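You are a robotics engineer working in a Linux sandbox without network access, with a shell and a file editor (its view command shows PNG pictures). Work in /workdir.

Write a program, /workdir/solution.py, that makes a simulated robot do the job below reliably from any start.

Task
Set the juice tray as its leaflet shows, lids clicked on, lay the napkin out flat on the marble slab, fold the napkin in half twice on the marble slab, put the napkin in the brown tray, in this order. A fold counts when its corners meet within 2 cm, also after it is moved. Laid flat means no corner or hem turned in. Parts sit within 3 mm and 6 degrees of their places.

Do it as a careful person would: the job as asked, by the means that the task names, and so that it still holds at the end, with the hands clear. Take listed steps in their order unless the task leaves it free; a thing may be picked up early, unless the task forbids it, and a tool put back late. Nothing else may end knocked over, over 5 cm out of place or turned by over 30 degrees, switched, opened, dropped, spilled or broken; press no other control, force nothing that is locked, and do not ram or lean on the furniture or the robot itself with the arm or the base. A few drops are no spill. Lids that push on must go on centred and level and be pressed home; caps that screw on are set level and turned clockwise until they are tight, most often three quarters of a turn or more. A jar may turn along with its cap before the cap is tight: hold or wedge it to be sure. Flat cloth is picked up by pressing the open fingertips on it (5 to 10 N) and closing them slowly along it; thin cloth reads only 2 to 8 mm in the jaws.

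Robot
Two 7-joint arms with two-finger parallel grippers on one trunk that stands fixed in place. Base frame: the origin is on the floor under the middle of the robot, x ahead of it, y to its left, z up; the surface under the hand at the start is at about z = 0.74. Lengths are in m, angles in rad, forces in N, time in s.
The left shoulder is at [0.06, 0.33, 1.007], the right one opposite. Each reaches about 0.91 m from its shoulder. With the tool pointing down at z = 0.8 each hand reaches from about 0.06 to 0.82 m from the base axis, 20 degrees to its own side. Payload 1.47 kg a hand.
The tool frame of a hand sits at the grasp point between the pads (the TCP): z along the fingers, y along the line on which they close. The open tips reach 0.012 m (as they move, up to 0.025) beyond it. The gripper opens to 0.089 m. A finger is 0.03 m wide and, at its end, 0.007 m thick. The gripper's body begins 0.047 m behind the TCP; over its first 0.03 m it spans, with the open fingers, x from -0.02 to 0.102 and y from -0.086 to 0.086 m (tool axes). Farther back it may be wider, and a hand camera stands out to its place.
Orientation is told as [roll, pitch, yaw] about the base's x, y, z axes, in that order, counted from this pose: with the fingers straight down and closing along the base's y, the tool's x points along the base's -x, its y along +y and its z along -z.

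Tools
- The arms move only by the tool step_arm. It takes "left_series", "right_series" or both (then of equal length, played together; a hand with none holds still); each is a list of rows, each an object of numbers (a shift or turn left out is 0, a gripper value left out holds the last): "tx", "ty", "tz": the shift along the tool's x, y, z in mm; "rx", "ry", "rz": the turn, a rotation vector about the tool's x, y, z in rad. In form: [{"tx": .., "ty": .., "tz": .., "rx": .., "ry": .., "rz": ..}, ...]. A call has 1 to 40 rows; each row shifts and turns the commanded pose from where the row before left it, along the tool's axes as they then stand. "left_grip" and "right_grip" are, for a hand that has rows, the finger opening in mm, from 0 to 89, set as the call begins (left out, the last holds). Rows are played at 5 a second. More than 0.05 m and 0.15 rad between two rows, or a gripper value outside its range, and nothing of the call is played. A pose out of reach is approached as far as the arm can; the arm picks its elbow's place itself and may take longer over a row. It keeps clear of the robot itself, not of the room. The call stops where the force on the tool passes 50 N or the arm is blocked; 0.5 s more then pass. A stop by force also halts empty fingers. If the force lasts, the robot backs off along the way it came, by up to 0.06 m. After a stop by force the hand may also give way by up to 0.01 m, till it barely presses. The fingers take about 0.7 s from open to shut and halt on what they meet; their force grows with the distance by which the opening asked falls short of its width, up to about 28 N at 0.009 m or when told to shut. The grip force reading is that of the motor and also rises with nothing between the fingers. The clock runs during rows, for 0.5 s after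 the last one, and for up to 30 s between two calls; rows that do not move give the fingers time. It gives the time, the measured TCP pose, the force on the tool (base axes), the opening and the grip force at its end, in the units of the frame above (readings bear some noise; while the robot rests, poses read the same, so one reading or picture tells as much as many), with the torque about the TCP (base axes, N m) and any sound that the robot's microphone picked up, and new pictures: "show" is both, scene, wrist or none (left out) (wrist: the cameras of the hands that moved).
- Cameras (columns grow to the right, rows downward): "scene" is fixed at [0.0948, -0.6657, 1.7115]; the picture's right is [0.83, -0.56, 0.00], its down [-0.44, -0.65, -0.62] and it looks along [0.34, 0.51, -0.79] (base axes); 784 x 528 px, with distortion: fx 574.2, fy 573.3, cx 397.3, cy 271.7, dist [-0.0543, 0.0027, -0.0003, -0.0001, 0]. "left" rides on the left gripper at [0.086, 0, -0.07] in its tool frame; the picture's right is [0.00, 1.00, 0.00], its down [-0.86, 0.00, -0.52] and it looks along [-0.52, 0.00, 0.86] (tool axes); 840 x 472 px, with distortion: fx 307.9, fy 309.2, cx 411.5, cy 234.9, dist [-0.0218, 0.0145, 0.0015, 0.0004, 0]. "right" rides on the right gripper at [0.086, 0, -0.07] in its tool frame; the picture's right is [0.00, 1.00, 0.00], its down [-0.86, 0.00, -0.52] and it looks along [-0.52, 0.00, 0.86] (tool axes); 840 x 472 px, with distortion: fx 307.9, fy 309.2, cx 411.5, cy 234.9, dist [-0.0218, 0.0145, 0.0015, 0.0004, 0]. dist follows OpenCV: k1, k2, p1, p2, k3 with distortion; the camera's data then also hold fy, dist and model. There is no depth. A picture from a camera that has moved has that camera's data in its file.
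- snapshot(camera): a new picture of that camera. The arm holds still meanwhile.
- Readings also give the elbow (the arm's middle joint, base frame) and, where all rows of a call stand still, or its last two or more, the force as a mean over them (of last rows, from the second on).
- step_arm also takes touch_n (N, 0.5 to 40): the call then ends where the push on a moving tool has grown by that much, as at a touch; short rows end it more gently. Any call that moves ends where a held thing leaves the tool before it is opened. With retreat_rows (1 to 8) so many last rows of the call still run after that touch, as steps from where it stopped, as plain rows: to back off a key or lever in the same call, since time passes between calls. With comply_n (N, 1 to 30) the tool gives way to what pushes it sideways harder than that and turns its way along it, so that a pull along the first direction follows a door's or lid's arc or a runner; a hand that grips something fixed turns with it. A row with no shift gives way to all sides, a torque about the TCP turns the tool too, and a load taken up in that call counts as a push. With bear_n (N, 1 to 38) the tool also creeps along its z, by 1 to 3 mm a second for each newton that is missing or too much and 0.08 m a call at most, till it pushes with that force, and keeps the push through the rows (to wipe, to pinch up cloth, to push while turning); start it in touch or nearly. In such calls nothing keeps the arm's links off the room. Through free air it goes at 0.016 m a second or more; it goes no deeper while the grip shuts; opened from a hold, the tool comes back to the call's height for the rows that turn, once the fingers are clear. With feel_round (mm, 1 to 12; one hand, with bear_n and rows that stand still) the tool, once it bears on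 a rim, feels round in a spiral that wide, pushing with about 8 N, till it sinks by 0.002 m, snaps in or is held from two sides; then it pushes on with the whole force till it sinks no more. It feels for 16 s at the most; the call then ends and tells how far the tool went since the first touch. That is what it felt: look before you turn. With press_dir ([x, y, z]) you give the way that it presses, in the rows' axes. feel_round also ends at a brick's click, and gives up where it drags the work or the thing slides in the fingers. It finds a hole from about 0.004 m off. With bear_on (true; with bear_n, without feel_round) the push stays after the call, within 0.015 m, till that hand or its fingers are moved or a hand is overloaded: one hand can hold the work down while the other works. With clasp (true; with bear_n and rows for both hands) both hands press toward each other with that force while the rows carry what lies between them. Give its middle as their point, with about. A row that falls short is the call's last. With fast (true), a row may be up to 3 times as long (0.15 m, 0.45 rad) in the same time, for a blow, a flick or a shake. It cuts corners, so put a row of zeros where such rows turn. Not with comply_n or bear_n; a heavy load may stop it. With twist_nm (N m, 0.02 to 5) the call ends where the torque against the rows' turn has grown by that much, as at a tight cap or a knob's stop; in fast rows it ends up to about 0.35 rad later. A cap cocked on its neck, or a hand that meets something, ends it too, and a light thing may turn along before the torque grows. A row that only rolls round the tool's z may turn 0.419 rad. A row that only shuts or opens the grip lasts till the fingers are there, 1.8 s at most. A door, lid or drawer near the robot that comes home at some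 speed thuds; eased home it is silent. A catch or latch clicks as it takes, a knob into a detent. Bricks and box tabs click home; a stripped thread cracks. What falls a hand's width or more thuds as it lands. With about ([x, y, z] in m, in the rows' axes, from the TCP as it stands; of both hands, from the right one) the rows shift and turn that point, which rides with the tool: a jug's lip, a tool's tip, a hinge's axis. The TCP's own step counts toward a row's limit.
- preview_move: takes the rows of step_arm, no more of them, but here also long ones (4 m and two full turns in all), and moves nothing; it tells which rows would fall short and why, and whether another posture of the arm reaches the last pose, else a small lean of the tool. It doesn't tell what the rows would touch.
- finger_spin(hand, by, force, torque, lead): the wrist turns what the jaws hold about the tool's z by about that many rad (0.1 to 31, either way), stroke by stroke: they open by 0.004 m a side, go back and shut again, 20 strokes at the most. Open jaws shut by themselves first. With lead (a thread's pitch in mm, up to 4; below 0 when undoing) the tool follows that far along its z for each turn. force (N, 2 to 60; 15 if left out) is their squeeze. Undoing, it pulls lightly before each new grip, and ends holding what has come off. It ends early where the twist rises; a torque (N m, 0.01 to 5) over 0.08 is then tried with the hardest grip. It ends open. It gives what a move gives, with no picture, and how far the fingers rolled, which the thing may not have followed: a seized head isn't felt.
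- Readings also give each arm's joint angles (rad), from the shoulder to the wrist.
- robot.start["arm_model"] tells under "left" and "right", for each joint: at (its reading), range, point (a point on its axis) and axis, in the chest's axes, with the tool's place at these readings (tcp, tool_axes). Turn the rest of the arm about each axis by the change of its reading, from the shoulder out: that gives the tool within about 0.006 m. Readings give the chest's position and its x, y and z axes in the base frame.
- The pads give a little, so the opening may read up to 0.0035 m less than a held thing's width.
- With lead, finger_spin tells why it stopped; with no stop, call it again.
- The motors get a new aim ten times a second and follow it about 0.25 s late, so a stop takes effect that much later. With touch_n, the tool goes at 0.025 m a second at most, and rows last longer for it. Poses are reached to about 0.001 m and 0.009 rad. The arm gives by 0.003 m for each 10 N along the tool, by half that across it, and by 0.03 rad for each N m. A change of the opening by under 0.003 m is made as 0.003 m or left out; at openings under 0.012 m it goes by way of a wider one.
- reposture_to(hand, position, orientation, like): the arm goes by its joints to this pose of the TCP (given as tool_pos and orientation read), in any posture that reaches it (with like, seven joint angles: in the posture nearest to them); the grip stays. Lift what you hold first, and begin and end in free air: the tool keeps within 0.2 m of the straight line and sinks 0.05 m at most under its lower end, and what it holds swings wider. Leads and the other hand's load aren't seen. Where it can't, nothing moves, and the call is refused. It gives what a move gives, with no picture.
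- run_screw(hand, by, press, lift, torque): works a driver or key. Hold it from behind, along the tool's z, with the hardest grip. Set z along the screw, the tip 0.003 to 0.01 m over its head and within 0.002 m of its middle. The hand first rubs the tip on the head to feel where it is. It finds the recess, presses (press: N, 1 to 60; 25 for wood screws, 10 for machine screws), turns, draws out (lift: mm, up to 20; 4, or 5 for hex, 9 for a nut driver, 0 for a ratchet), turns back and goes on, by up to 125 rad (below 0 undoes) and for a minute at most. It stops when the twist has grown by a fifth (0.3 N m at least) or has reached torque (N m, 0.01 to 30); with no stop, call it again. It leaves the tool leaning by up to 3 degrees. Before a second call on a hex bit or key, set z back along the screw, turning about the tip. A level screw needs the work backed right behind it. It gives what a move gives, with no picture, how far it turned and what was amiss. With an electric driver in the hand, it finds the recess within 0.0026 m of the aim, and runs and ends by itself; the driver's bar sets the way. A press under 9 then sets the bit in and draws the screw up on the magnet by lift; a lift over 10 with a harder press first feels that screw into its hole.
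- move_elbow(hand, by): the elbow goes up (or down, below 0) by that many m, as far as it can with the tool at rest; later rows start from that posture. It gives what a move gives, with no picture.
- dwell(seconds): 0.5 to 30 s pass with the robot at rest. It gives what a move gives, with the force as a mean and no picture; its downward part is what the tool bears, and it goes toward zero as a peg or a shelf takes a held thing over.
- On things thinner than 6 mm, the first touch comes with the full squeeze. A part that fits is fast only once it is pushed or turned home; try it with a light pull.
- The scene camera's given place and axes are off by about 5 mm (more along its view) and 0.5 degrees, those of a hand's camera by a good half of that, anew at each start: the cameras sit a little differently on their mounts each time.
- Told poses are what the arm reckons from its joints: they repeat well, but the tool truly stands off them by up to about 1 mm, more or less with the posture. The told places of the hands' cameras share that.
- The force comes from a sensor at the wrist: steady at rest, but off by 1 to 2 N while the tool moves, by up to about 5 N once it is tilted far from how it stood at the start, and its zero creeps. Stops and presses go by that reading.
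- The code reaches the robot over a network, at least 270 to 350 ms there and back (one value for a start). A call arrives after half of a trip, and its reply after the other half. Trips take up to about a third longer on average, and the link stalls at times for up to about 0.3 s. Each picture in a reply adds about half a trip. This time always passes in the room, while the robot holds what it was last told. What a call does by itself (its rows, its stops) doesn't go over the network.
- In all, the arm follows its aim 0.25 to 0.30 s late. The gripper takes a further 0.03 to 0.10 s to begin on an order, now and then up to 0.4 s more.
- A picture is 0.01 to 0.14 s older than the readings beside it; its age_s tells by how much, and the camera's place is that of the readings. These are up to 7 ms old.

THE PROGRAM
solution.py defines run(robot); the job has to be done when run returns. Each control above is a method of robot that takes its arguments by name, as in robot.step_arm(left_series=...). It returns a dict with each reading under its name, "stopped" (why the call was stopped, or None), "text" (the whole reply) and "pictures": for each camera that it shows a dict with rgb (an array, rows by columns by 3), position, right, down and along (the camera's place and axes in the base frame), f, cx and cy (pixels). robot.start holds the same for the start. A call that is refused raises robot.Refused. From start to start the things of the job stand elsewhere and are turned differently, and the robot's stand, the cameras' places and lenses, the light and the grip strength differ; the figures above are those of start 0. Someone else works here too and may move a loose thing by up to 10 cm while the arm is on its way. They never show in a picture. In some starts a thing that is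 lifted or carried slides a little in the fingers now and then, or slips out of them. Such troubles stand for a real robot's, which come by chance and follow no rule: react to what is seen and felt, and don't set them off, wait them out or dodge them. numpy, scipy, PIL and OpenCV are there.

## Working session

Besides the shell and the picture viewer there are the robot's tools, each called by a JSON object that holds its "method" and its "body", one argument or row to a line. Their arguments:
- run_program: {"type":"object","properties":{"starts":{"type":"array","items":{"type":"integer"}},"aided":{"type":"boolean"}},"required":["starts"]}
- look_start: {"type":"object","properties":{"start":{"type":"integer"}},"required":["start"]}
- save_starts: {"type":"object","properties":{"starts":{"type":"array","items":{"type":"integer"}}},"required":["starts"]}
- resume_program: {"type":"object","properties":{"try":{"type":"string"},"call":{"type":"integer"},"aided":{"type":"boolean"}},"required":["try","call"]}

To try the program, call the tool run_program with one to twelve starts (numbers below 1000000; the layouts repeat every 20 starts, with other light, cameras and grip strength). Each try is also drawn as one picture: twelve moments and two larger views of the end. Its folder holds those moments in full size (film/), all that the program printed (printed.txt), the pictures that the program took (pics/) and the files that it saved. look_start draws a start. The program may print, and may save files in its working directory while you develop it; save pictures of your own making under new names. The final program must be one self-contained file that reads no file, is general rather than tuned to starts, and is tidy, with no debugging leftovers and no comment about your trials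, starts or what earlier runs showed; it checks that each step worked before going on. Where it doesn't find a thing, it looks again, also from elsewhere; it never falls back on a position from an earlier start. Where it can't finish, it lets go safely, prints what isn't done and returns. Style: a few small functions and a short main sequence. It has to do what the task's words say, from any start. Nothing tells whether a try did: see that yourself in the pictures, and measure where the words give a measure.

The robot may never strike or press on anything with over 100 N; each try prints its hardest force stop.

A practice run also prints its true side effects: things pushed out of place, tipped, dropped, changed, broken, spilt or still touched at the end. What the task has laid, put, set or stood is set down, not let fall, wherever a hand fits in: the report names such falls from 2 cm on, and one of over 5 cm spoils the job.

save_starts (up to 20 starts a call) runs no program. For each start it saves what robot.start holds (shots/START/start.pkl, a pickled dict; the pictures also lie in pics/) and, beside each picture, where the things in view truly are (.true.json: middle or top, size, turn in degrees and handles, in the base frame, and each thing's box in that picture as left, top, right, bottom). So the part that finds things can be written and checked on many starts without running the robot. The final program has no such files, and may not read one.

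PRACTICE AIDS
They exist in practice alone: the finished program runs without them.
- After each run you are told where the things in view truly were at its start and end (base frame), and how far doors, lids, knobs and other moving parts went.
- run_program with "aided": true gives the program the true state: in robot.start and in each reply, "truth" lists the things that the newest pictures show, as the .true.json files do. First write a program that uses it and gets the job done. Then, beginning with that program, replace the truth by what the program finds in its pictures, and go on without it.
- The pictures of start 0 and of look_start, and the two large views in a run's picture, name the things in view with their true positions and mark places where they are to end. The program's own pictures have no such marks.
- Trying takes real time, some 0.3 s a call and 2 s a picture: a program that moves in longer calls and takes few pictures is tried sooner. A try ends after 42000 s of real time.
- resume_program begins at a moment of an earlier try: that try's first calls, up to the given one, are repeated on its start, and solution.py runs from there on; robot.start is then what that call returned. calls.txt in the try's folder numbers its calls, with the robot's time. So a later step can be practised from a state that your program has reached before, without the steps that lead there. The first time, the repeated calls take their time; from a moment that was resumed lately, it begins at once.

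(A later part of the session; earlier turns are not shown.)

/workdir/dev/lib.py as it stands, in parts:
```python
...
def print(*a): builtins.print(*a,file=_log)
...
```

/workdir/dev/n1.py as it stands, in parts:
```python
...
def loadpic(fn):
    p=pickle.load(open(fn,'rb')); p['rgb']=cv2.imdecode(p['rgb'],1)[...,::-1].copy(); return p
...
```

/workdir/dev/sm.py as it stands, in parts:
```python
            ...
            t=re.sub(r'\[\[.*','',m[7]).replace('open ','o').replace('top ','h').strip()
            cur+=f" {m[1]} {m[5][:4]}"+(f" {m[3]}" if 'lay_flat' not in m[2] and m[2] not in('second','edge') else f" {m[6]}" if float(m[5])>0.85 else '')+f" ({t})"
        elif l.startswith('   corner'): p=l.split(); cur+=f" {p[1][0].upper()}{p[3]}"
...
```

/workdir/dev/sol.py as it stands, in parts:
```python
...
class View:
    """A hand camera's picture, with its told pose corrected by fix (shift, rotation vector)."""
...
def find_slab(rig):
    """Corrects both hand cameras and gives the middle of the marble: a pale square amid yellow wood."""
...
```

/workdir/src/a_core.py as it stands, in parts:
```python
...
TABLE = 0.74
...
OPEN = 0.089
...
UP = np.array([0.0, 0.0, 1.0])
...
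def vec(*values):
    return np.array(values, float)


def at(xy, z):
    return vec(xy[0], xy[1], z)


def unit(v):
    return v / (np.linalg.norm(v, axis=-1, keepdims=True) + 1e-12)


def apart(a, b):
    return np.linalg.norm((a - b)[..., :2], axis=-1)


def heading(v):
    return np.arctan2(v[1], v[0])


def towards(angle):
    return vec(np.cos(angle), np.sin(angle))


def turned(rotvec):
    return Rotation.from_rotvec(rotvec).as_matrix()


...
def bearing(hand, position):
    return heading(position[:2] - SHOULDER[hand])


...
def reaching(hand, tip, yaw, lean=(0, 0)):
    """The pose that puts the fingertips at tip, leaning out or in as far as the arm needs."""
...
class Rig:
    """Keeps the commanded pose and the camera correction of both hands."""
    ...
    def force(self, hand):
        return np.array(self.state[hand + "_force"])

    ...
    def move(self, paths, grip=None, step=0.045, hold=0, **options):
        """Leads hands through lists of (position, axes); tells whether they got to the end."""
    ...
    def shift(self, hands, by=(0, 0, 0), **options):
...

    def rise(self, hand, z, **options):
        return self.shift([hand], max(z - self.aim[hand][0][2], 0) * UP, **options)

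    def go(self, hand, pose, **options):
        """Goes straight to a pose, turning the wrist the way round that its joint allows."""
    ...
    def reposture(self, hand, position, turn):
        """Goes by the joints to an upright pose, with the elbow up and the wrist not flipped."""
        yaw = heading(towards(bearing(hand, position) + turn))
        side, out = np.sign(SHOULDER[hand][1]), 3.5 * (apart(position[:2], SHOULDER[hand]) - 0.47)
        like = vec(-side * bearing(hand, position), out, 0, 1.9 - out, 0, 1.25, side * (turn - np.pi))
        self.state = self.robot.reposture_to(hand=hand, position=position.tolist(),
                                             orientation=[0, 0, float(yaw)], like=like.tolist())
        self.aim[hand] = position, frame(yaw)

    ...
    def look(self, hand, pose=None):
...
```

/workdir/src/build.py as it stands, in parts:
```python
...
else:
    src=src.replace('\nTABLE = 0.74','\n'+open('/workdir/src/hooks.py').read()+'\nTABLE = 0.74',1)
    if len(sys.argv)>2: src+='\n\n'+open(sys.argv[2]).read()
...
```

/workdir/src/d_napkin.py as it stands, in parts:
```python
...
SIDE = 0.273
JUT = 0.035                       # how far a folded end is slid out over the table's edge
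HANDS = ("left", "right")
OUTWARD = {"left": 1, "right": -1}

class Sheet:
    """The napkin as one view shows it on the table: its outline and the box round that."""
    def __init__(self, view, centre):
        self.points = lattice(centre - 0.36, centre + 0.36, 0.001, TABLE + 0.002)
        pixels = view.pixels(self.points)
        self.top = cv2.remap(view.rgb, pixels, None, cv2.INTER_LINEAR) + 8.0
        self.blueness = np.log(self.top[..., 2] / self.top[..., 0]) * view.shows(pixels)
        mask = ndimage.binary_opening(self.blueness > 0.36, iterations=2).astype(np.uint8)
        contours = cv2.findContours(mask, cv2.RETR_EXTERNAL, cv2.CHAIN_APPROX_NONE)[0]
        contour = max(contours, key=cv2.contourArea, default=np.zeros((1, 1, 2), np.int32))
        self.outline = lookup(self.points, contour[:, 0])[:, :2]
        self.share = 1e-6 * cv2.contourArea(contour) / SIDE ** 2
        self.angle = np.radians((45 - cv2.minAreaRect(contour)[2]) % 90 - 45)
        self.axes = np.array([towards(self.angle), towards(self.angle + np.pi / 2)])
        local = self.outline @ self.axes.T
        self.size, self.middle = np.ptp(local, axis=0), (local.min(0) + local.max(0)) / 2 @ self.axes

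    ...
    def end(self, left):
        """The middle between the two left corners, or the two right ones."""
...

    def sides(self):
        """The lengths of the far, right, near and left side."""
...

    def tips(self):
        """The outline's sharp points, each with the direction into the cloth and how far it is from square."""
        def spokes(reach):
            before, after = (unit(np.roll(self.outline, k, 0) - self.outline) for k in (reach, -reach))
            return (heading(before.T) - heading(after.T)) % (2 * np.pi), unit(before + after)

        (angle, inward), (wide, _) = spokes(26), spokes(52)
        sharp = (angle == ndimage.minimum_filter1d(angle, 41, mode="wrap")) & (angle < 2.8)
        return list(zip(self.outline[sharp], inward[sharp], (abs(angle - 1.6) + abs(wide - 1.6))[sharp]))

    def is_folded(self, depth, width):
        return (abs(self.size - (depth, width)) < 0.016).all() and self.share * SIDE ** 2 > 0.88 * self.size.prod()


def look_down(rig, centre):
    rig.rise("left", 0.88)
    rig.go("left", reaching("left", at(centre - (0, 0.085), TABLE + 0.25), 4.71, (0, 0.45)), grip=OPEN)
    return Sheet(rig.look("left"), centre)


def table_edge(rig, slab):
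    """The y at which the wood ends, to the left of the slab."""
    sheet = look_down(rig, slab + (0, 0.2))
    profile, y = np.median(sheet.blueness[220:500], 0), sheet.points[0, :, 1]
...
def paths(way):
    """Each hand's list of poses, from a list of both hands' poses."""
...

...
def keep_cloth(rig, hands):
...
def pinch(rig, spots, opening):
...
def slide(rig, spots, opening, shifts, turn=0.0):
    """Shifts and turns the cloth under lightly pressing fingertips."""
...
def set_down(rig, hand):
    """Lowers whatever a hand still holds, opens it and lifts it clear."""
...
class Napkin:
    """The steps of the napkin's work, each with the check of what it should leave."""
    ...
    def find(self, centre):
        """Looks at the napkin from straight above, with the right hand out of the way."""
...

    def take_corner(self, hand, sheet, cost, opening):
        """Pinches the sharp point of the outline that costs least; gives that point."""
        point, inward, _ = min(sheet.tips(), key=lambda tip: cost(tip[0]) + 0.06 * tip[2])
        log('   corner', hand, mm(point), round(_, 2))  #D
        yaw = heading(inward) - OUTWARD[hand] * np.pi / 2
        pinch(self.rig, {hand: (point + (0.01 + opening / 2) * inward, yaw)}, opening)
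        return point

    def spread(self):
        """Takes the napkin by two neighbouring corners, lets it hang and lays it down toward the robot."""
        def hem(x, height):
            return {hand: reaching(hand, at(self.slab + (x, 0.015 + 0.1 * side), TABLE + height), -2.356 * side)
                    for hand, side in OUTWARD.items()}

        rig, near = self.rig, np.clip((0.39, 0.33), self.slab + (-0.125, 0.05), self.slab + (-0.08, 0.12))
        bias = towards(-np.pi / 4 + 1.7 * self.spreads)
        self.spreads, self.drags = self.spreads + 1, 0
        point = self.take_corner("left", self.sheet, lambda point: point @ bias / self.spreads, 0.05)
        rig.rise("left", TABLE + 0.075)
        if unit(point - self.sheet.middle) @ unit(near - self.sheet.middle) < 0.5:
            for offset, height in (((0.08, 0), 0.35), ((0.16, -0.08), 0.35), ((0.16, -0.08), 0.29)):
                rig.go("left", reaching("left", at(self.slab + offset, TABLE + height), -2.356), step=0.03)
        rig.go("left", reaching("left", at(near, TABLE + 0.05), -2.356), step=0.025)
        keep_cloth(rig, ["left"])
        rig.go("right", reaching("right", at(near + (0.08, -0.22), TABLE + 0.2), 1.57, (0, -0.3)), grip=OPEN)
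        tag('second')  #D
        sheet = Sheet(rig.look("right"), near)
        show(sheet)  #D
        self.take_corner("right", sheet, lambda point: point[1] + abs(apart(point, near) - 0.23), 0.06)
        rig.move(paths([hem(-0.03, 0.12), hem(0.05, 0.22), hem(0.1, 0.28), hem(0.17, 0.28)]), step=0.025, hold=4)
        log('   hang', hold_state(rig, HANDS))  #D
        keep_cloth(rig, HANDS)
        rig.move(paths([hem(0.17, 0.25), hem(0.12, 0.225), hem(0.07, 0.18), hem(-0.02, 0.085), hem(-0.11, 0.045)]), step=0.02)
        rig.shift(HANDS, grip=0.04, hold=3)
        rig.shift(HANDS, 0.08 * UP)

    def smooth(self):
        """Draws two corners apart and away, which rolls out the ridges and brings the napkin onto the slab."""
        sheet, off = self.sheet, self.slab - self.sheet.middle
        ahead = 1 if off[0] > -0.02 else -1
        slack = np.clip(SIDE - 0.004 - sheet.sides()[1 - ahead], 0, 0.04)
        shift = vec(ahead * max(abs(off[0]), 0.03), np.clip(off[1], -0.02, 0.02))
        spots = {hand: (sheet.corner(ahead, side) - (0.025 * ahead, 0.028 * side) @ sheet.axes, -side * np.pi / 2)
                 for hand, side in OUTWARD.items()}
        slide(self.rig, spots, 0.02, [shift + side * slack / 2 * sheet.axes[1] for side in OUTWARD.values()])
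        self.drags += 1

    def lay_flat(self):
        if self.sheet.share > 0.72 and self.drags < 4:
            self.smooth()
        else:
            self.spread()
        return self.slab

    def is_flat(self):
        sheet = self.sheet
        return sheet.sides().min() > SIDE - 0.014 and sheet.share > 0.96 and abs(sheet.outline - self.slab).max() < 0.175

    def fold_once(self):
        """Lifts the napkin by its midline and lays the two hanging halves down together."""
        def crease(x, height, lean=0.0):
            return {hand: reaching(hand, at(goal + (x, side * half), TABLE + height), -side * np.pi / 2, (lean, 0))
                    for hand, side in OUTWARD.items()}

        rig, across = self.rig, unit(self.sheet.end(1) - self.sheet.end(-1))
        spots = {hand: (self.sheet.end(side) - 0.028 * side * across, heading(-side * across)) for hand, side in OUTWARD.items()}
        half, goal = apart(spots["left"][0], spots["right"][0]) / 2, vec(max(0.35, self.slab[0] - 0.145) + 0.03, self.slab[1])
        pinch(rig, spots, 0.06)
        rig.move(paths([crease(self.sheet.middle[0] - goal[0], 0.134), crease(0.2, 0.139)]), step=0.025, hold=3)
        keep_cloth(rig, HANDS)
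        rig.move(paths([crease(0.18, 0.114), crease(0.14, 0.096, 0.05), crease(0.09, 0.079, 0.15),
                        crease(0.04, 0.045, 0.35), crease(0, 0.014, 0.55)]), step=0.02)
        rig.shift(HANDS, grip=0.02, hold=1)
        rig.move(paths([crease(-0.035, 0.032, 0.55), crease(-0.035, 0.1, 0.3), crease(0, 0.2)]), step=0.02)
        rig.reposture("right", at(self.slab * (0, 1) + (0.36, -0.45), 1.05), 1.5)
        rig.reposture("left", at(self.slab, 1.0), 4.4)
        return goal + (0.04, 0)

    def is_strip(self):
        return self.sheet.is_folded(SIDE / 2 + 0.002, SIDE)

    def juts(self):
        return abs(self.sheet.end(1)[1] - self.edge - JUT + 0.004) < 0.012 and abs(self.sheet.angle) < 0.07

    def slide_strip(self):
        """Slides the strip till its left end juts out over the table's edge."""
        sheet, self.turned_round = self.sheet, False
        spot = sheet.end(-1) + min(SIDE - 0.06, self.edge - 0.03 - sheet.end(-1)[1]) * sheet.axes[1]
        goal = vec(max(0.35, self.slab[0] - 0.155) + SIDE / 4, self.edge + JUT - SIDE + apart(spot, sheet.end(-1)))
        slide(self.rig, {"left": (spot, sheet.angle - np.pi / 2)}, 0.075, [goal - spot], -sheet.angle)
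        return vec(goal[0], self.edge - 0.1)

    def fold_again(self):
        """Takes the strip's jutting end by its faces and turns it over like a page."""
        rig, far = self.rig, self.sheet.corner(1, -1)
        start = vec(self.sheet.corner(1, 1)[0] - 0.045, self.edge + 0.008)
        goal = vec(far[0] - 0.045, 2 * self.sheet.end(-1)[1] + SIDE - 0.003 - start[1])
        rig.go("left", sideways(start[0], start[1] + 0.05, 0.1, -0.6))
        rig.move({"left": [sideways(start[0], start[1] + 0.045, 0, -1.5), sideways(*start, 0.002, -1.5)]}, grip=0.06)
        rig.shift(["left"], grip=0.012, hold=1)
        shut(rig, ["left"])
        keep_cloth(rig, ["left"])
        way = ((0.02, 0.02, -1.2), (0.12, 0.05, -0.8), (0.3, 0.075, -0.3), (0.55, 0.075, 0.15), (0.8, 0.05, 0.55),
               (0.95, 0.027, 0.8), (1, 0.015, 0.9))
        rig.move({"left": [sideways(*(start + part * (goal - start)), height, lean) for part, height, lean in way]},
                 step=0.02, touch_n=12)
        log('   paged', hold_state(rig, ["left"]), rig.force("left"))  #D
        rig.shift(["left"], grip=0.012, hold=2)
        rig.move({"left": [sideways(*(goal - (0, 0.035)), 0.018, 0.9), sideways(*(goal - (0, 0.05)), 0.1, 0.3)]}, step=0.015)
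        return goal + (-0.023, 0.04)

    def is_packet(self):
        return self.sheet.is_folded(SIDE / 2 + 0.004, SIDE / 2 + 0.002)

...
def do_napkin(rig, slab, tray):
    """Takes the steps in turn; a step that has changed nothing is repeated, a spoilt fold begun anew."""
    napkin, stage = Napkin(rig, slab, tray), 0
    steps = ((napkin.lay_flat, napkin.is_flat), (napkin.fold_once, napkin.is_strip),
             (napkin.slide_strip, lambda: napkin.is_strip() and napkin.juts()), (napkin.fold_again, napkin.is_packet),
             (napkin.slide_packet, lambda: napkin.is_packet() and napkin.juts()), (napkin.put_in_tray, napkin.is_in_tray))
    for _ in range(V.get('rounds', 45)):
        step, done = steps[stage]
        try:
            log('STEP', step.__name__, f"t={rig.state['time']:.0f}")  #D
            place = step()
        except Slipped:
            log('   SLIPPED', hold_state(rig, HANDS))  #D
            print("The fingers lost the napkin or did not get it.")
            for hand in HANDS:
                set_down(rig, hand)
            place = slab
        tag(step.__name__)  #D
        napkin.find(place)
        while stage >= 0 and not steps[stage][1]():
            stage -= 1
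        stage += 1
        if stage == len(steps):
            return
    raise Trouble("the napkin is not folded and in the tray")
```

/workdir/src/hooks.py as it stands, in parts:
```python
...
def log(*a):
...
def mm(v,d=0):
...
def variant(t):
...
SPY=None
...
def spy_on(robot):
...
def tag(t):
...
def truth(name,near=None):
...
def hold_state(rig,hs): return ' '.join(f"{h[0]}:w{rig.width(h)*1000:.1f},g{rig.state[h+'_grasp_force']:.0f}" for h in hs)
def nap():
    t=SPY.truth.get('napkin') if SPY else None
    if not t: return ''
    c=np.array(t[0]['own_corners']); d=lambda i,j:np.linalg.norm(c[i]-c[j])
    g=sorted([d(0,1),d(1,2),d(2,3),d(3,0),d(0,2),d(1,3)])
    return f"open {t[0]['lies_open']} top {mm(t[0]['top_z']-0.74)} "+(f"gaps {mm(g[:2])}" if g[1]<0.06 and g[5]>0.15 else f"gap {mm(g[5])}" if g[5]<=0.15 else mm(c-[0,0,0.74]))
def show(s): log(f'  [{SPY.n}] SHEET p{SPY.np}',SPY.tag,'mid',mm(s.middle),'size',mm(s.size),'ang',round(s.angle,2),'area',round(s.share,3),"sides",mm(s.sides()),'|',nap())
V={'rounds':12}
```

View /workdir/dev/m1.png

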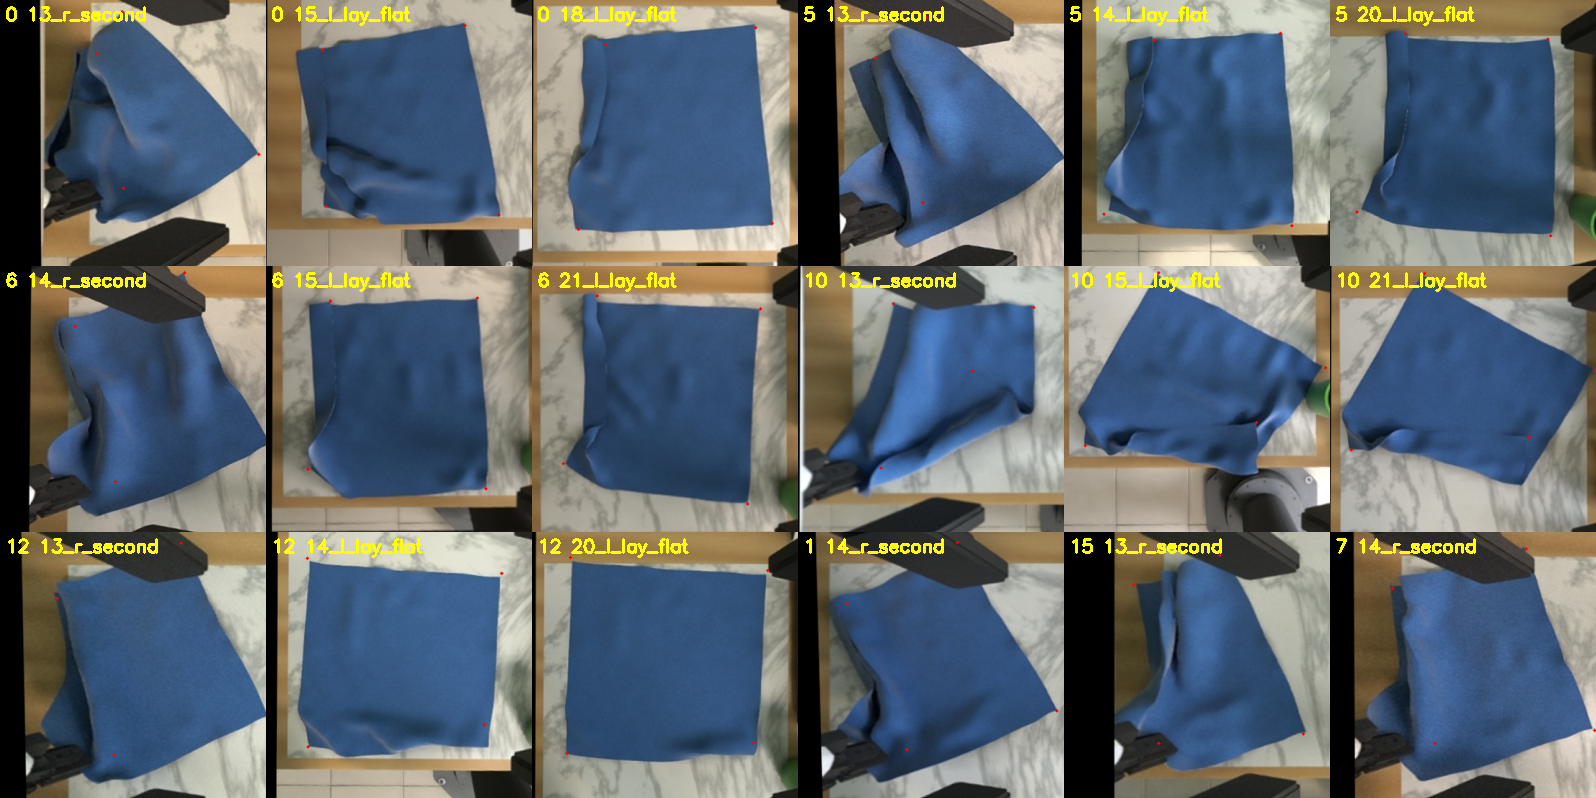

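```bash
cd /workdir; cp src/d_napkin.py dev/d_napkin_v1.py; python - <<'E'
p='src/d_napkin.py'; s=open(p).read()
a=s.index('    def tips(self):'); b=s.index('    def is_folded')
s=s[:a]+'''    def tips(self):
        """The outline's sharp points, each with the heading into the cloth and how far it is from square."""
        def spokes(reach):
            before, after = (unit(np.roll(self.outline, k, 0) - self.outline) for k in (reach, -reach))
            return (heading(before.T) - heading(after.T)) % (2 * np.pi), heading((before + after).T)

        (angle, inward), (wide, _) = spokes(26), spokes(52)
        sharp = (angle == ndimage.minimum_filter1d(angle, 41, mode="wrap")) & (angle < 2.8)
        return list(zip(self.outline[sharp], inward[sharp], (abs(angle - 1.6) + abs(wide - 1.6))[sharp]))

    def best_corner(self, whim):
        """The tip most like a corner that has its neighbour in sight, and the turn that brings it near left."""
        def cost(tip):
            point, inward, flaw = tip
            neighbour = point + SIDE * towards(inward - np.pi / 4)
            hem = min(0.5 * other[2] + 6 * apart(other[0], neighbour) for other in tips)
            return flaw + min(hem, 0.8) + 0.2 * abs(wrapped(inward + np.pi / 4)) + whim(inward)

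        tips = self.tips()
        tip = min(tips, key=cost)
        return tip, -wrapped(tip[1] + np.pi / 4)

'''+s[b:]
a=s.index('    def take_corner('); b=s.index('    def smooth(')
s=s[:a]+'''    def take_corner(self, hand, tip):
        """Pinches a corner across the hem that leads to the other hand."""
        point, inward, flaw = tip
        log('   corner', hand, mm(point), round(flaw, 2))  #D
        along, across = inward - OUTWARD[hand] * np.pi / 4, inward + OUTWARD[hand] * np.pi / 4
        pinch(self.rig, {hand: (point + 0.018 * towards(along) + V['depth'] * towards(across), along)}, V['open'])

    def turn_round(self, turn):
        spot, goal = self.sheet.centroid, self.slab + (0.04, 0)
        yaw = bearing("left", spot) + np.pi - turn / 2
        slide(self.rig, {"left": (spot, yaw)}, 0.085, [goal - spot], turn)

    def spread(self, tip):
        """Takes the napkin by two neighbouring corners, lets it hang and lays it down toward the robot."""
        def hem(x, height):
            return {hand: reaching(hand, at(self.slab + (x, 0.01 + 0.114 * side), TABLE + height), -side * np.pi / 2)
                    for hand, side in OUTWARD.items()}

        rig, near = self.rig, np.clip((0.39, 0.33), self.slab + (-0.125, 0.08), self.slab + (-0.09, 0.13))
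        self.spreads, self.drags = self.spreads + 1, 0
        self.take_corner("left", tip)
        rig.rise("left", TABLE + min(0.075, 0.3 * apart(tip[0], near)))
        rig.go("left", reaching("left", at(near, TABLE + 0.04), -np.pi / 2), step=0.025)
        keep_cloth(rig, ["left"])
        rig.go("right", reaching("right", at(near + (0.03, -0.29), TABLE + 0.22), 1.57, (0, -0.4)), grip=OPEN)
        tag('second')  #D
        sheet = Sheet(rig.look("right"), near)
        show(sheet)  #D
        tips = [tip for tip in sheet.tips() if apart(tip[0], near) > 0.16 and tip[0][1] < near[1] - 0.08]
        if not tips:
            raise Slipped
        self.take_corner("right", min(tips, key=lambda tip: tip[0][1] + abs(apart(tip[0], near) - 0.24) + 0.06 * tip[2]))
        rig.move(paths([hem(-0.03, 0.1), hem(0.05, 0.2), hem(0.1, 0.26), hem(0.17, 0.26)]), step=0.025, hold=2)
        if V['shake']:
            rig.move(paths([hem(0.17 + x, 0.26) for x in (-0.04, 0, -0.04, 0)]), hold=4)
        log('   hang', hold_state(rig, HANDS), rig.force('left'), rig.force('right'))  #D
        keep_cloth(rig, HANDS)
        rig.move(paths([hem(0.17, 0.23), hem(0.12, 0.205), hem(0.07, 0.16), hem(-0.02, 0.075), hem(-0.12, 0.03)]), step=0.02)
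        if V['release']:
            rig.move(paths([hem(-0.112, 0.014), hem(-0.095, 0.005)]), step=0.01)
        if V['release'] == 2:
            rig.shift(HANDS, hold=3, bear_n=3)
            rig.shift(HANDS, grip=0.036, hold=3, bear_n=3)
        else:
            rig.shift(HANDS, grip=0.036, hold=3)
        rig.shift(HANDS, 0.08 * UP)

'''+s[b:]
a=s.index('    def lay_flat('); b=s.index('    def fold_once(')
s=s[:a]+'''    def lay_flat(self):
        tip, turn = self.sheet.best_corner(lambda inward: 0.1 * self.spreads * np.sin(inward + 2.4 * self.spreads))
        if self.sheet.share > 0.86 and self.drags < 4:
            self.smooth()
        elif abs(turn) > 0.7 or tip[0][0] < self.slab[0] - 0.16:
            log('NOTE turn', round(turn, 2))  #D
            self.turn_round(turn)
        else:
            self.spread(tip)
        return self.slab

    def is_flat(self):
        sheet = self.sheet
        return sheet.sides().min() > SIDE - 0.018 and sheet.share > 0.96 and abs(sheet.outline - self.slab).max() < 0.175

'''+s[b:]
s=s.replace('pinch(rig, spots, 0.06)','pinch(rig, spots, 0.038)')
s=s.replace('''        self.angle = np.radians''','''        self.centroid = self.outline.mean(0)
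        self.angle = np.radians''')
s=s.replace("rig.move(paths([crease(self.sheet.middle[0] - goal[0], 0.134), crease(0.2, 0.139)]), step=0.025, hold=3)","rig.move(paths([crease(self.sheet.middle[0] - goal[0], 0.14), crease(0.2, 0.145)]), step=0.025, hold=3)")
s=s.replace("crease(0.18, 0.114), crease(0.14, 0.096, 0.05), crease(0.09, 0.079, 0.15),","crease(0.19, 0.122), crease(0.15, 0.104, 0.05), crease(0.095, 0.083, 0.15),")
s=s.replace("vec(max(0.35, self.slab[0] - 0.145) + 0.03, self.slab[1])","vec(max(0.35, self.slab[0] - 0.145) + 0.025, self.slab[1])")
s=s.replace('''        return self.sheet.is_folded(SIDE / 2 + 0.002, SIDE)

    def juts(self):
        return abs(self.sheet.end(1)[1] - self.edge - JUT + 0.004) < 0.012 and abs(self.sheet.angle) < 0.07
''','''        return self.is_folded(SIDE / 2 + 0.002, SIDE)

    def is_folded(self, depth, width):
        """Whether the outline is a full box of that size; an end that juts out may droop."""
        sheet = self.sheet
        misfit = sheet.size - (depth, width)
        misfit[1] -= max(min(misfit[1], 0), -0.025) * (sheet.end(1)[1] > self.edge)
        return abs(misfit).max() < 0.016 and sheet.share * SIDE ** 2 > 0.88 * sheet.size.prod()

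    def juts(self, width):
        return abs(self.sheet.end(-1)[1] + width - self.edge - JUT) < 0.01 and abs(self.sheet.angle) < 0.07
''')
a=s.index('    def is_folded(self, depth, width):\n        return (abs'); b=s.index('def look_down')
s=s[:a].rstrip()+'\n\n\n'+s[b:]
s=s.replace("self.sheet.is_folded(SIDE / 2 + 0.004","self.is_folded(SIDE / 2 + 0.004").replace("napkin.is_strip() and napkin.juts()","napkin.is_strip() and napkin.juts(SIDE)").replace("napkin.is_packet() and napkin.juts()","napkin.is_packet() and napkin.juts(SIDE / 2)")
open(p,'w').write(s)
p='src/a_core.py'; s=open(p).read()
s=s.replace('''def turned(rotvec):''','''def wrapped(angle):
    return heading(towards(angle))


def turned(rotvec):''').replace("yaw = heading(towards(bearing(hand, position) + turn))","yaw = wrapped(bearing(hand, position) + turn)")
open(p,'w').write(s)
p='src/hooks.py'; s=open(p).read()
s=s.replace("V={'rounds':12}","V={'rounds':12,'depth':0.032,'open':0.038,'shake':1,'release':1}")
open(p,'w').write(s)
E
cat > dev/x_f.py <<'E'
def corners():
    return np.array(SPY.truth['napkin'][0]['own_corners'])

def attempt(n, name, f):
    log('STEP', name)
    try: place = f()
    except Slipped:
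        log('   SLIPPED', hold_state(n.rig, HANDS)); place = None
        for hand in HANDS: set_down(n.rig, hand)
    tag(name); n.find(n.slab if place is None else place)

def run(robot):
    robot = spy_on(robot); rig = Rig(robot)
    slab = find_slab(rig)
    n = Napkin(rig, slab, slab + (0.08, -0.31))
    k = variant('f46')
    for i in range(2):
        j = (k + 4 * i) % 6
        V.update(depth=(0.032, 0.017)[j // 3], open=(0.038, 0.027)[j // 3], release=j % 3, shake=k // 6)
        n.drags = 4; s0 = n.spreads
        for _ in range(3):
            attempt(n, 'lay_flat', n.lay_flat)
            if n.spreads > s0: break
        log('NOTE <d%d r%d s%d>' % (1000 * V['depth'], V['release'], V['shake']))
        if n.sheet.share > 0.86: attempt(n, 'lay_flat', n.lay_flat)
    for _ in range(4):
        if n.is_flat(): break
        attempt(n, 'lay_flat', n.lay_flat)
    if not n.is_flat(): return
    attempt(n, 'fold_once', n.fold_once)
    if not n.is_strip(): return
    attempt(n, 'slide_strip', n.slide_strip)
    if not n.juts(SIDE): attempt(n, 'slide_strip', n.slide_strip)
    attempt(n, 'fold_again', n.fold_again)
E
python src/build.py dev dev/x_f.py; cd dev; cat > n4.py <<'E'
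from n1 import *
# which tip would be chosen on the first pictures
for d in sorted(glob.glob('/workdir/runs/04[45]_start*')):
    fn=sorted(glob.glob(d+'/*edge.pkl'))[-1]; p=loadpic(fn); v=View(p,np.zeros(6)); s=Sheet(v,v.origin[:2]); s=Sheet(v,s.middle)
    c=np.array([t for t in p['truth'] if t['name']=='napkin'][0]['own_corners'])
    tip,turn=s.best_corner(lambda i:0); dd=apart(c[:,:2],tip[0])
    print(d[-10:].strip('/s'),'c',dd.argmin(),mm(dd.min()),'turn',round(turn,2),'flaw',round(tip[2],2),end=' | ')
E
python n4.py
```

```text
built dev 1174 lines
044_start0 c 3 1 turn 0.76 flaw 0.13 | 044_start1 c 3 4 turn 0.09 flaw 0.17 | 44_start11 c 3 0 turn 0.99 flaw 0.15 | 44_start13 c 3 1 turn 0.26 flaw 0.1 | 44_start14 c 3 6 turn -0.06 flaw 0.11 | 44_start16 c 3 4 turn 0.26 flaw 0.05 | 44_start17 c 3 1 turn 0.4 flaw 0.07 | 44_start19 c 0 82 turn 0.37 flaw 0.35 | 044_start2 c 0 74 turn 0.5 flaw 0.57 | 044_start4 c 0 74 turn 0.61 flaw 0.49 | 044_start7 c 3 3 turn -0.21 flaw 0.17 | 044_start8 c 0 84 turn -0.24 flaw 0.06 | 045_start0 c 0 79 turn 0.91 flaw 0.07 | 045_start1 c 3 3 turn 0.06 flaw 0.17 | 45_start10 c 0 57 turn 0.61 flaw 0.19 | 45_start12 c 3 3 turn 0.51 flaw 0.2 | 45_start15 c 0 79 turn 0.19 flaw 0.05 | 45_start18 c 3 4 turn 0.08 flaw 0.38 | 045_start2 c 0 75 turn 0.33 flaw 0.56 | 045_start3 c 3 4 turn 0.06 flaw 0.21 | 045_start5 c 3 9 turn 0.21 flaw 0.28 | 045_start6 c 3 6 turn 0.43 flaw 0.21 | 045_start7 c 3 3 turn -0.23 flaw 0.12 | 045_start9 c 3 3 turn -0.15 flaw 0.2 | 
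```

```bash
cd /workdir; python - <<'E'
p='src/d_napkin.py'; s=open(p).read()
a=s.index('    def best_corner('); b=s.index('def look_down')
s=s[:a]+'''    def best_corner(self, side, liking):
        """The tip most like a corner whose neighbour shows too, with some liking for one side of the napkin."""
        def cost(tip):
            point, inward, flaw = tip
            neighbour = point + SIDE * towards(inward - np.pi / 4)
            hem = min(0.5 * other[2] + 6 * apart(other[0], neighbour) for other in tips)
            return flaw + min(hem, 0.8) + liking * abs(wrapped(heading(point - self.centroid) - side))

        tips = self.tips()
        return min(tips, key=cost)


'''+s[b:]
s=s.replace('''    def turn_round(self, turn):
        spot, goal = self.sheet.centroid, self.slab + (0.04, 0)
        yaw = bearing("left", spot) + np.pi - turn / 2
        slide(self.rig, {"left": (spot, yaw)}, 0.085, [goal - spot], turn)
''','''    def turn_round(self):
        """Turns the napkin till its best corner points to the near left."""
        spot, goal = self.sheet.centroid, self.slab + (0.05, 0)
        turn = wrapped(NEAR_LEFT - heading(self.sheet.best_corner(2.4 * self.spreads, 0.1)[0] - spot))
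        log('NOTE turn', round(turn, 2))  #D
        slide(self.rig, {"left": (spot, bearing("left", spot) + np.pi - turn / 2)}, 0.085, [goal - spot], turn)
        tag('turned')  #D
        self.find(goal)
''')
a=s.index('    def lay_flat('); b=s.index('    def is_flat(')
s=s[:a]+'''    def lay_flat(self):
        if self.sheet.share > 0.86 and self.drags < 4:
            self.smooth()
        else:
            if self.spreads:
                self.turn_round()
            self.spread()
        return self.slab

'''+s[b:]
s=s.replace("def spread(self, tip):","def spread(self):").replace('''        self.take_corner("left", tip)
''','''        tip = self.sheet.best_corner(NEAR_LEFT, 1)
        self.take_corner("left", tip)
''').replace('HANDS = ("left", "right")\n','NEAR_LEFT = 0.75 * np.pi\nHANDS = ("left", "right")\n')
open(p,'w').write(s)
p='dev/x_f.py'; s=open(p).read()
s=s.replace('''        for _ in range(3):
            attempt(n, 'lay_flat', n.lay_flat)
            if n.spreads > s0: break
''','''        attempt(n, 'lay_flat', n.lay_flat)
''')
open(p,'w').write(s)
E
python src/build.py dev dev/x_f.py; cd dev; sed -i 's/tip,turn=s.best_corner(lambda i:0)/tip=s.best_corner(NEAR_LEFT,1);turn=wrapped(NEAR_LEFT-heading(tip[0]-s.centroid))/' n4.py; python n4.py; sed -i "s/not in('second','edge')/not in('second','edge','turned')/" sm.py
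```

```text
built dev 1175 lines
044_start0 c 3 1 turn 0.16 flaw 0.13 | 044_start1 c 3 4 turn -0.41 flaw 0.17 | 44_start11 c 3 0 turn 0.36 flaw 0.15 | 44_start13 c 3 1 turn -0.13 flaw 0.1 | 44_start14 c 3 6 turn -0.4 flaw 0.11 | 44_start16 c 3 4 turn -0.21 flaw 0.05 | 44_start17 c 3 1 turn 0.03 flaw 0.07 | 44_start19 c 3 5 turn -0.03 flaw 0.28 | 044_start2 c 3 4 turn -0.0 flaw 0.3 | 044_start4 c 3 2 turn 0.36 flaw 0.51 | 044_start7 c 3 3 turn -0.44 flaw 0.17 | 044_start8 c 0 84 turn 0.61 flaw 0.06 | 045_start0 c 3 2 turn 0.15 flaw 0.16 | 045_start1 c 3 3 turn -0.43 flaw 0.17 | 45_start10 c 3 1 turn 0.49 flaw 0.12 | 45_start12 c 3 3 turn 0.2 flaw 0.2 | 45_start15 c 3 4 turn -0.11 flaw 0.35 | 45_start18 c 3 4 turn -0.3 flaw 0.38 | 045_start2 c 3 4 turn -0.03 flaw 0.3 | 045_start3 c 3 4 turn -0.22 flaw 0.21 | 045_start5 c 3 9 turn -0.16 flaw 0.28 | 045_start6 c 3 6 turn 0.37 flaw 0.21 | 045_start7 c 3 3 turn -0.44 flaw 0.12 | 045_start9 c 3 3 turn -0.42 flaw 0.2 | 
```

```bash
cd /workdir; sed -i 's/NEAR_LEFT = 0.75 \* np.pi/NEAR_LEFT = 2.45/; s/best_corner(NEAR_LEFT, 1)/best_corner(NEAR_LEFT, 2)/' src/d_napkin.py; python src/build.py dev dev/x_f.py; cd dev; sed -i 's/NEAR_LEFT,1)/NEAR_LEFT,2)/' n4.py; python n4.py | tr '|' '\n' | grep -v "c 3"
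```

```text
built dev 1175 lines
 044_start8 c 0 84 turn 0.7 flaw 0.06 
 
```

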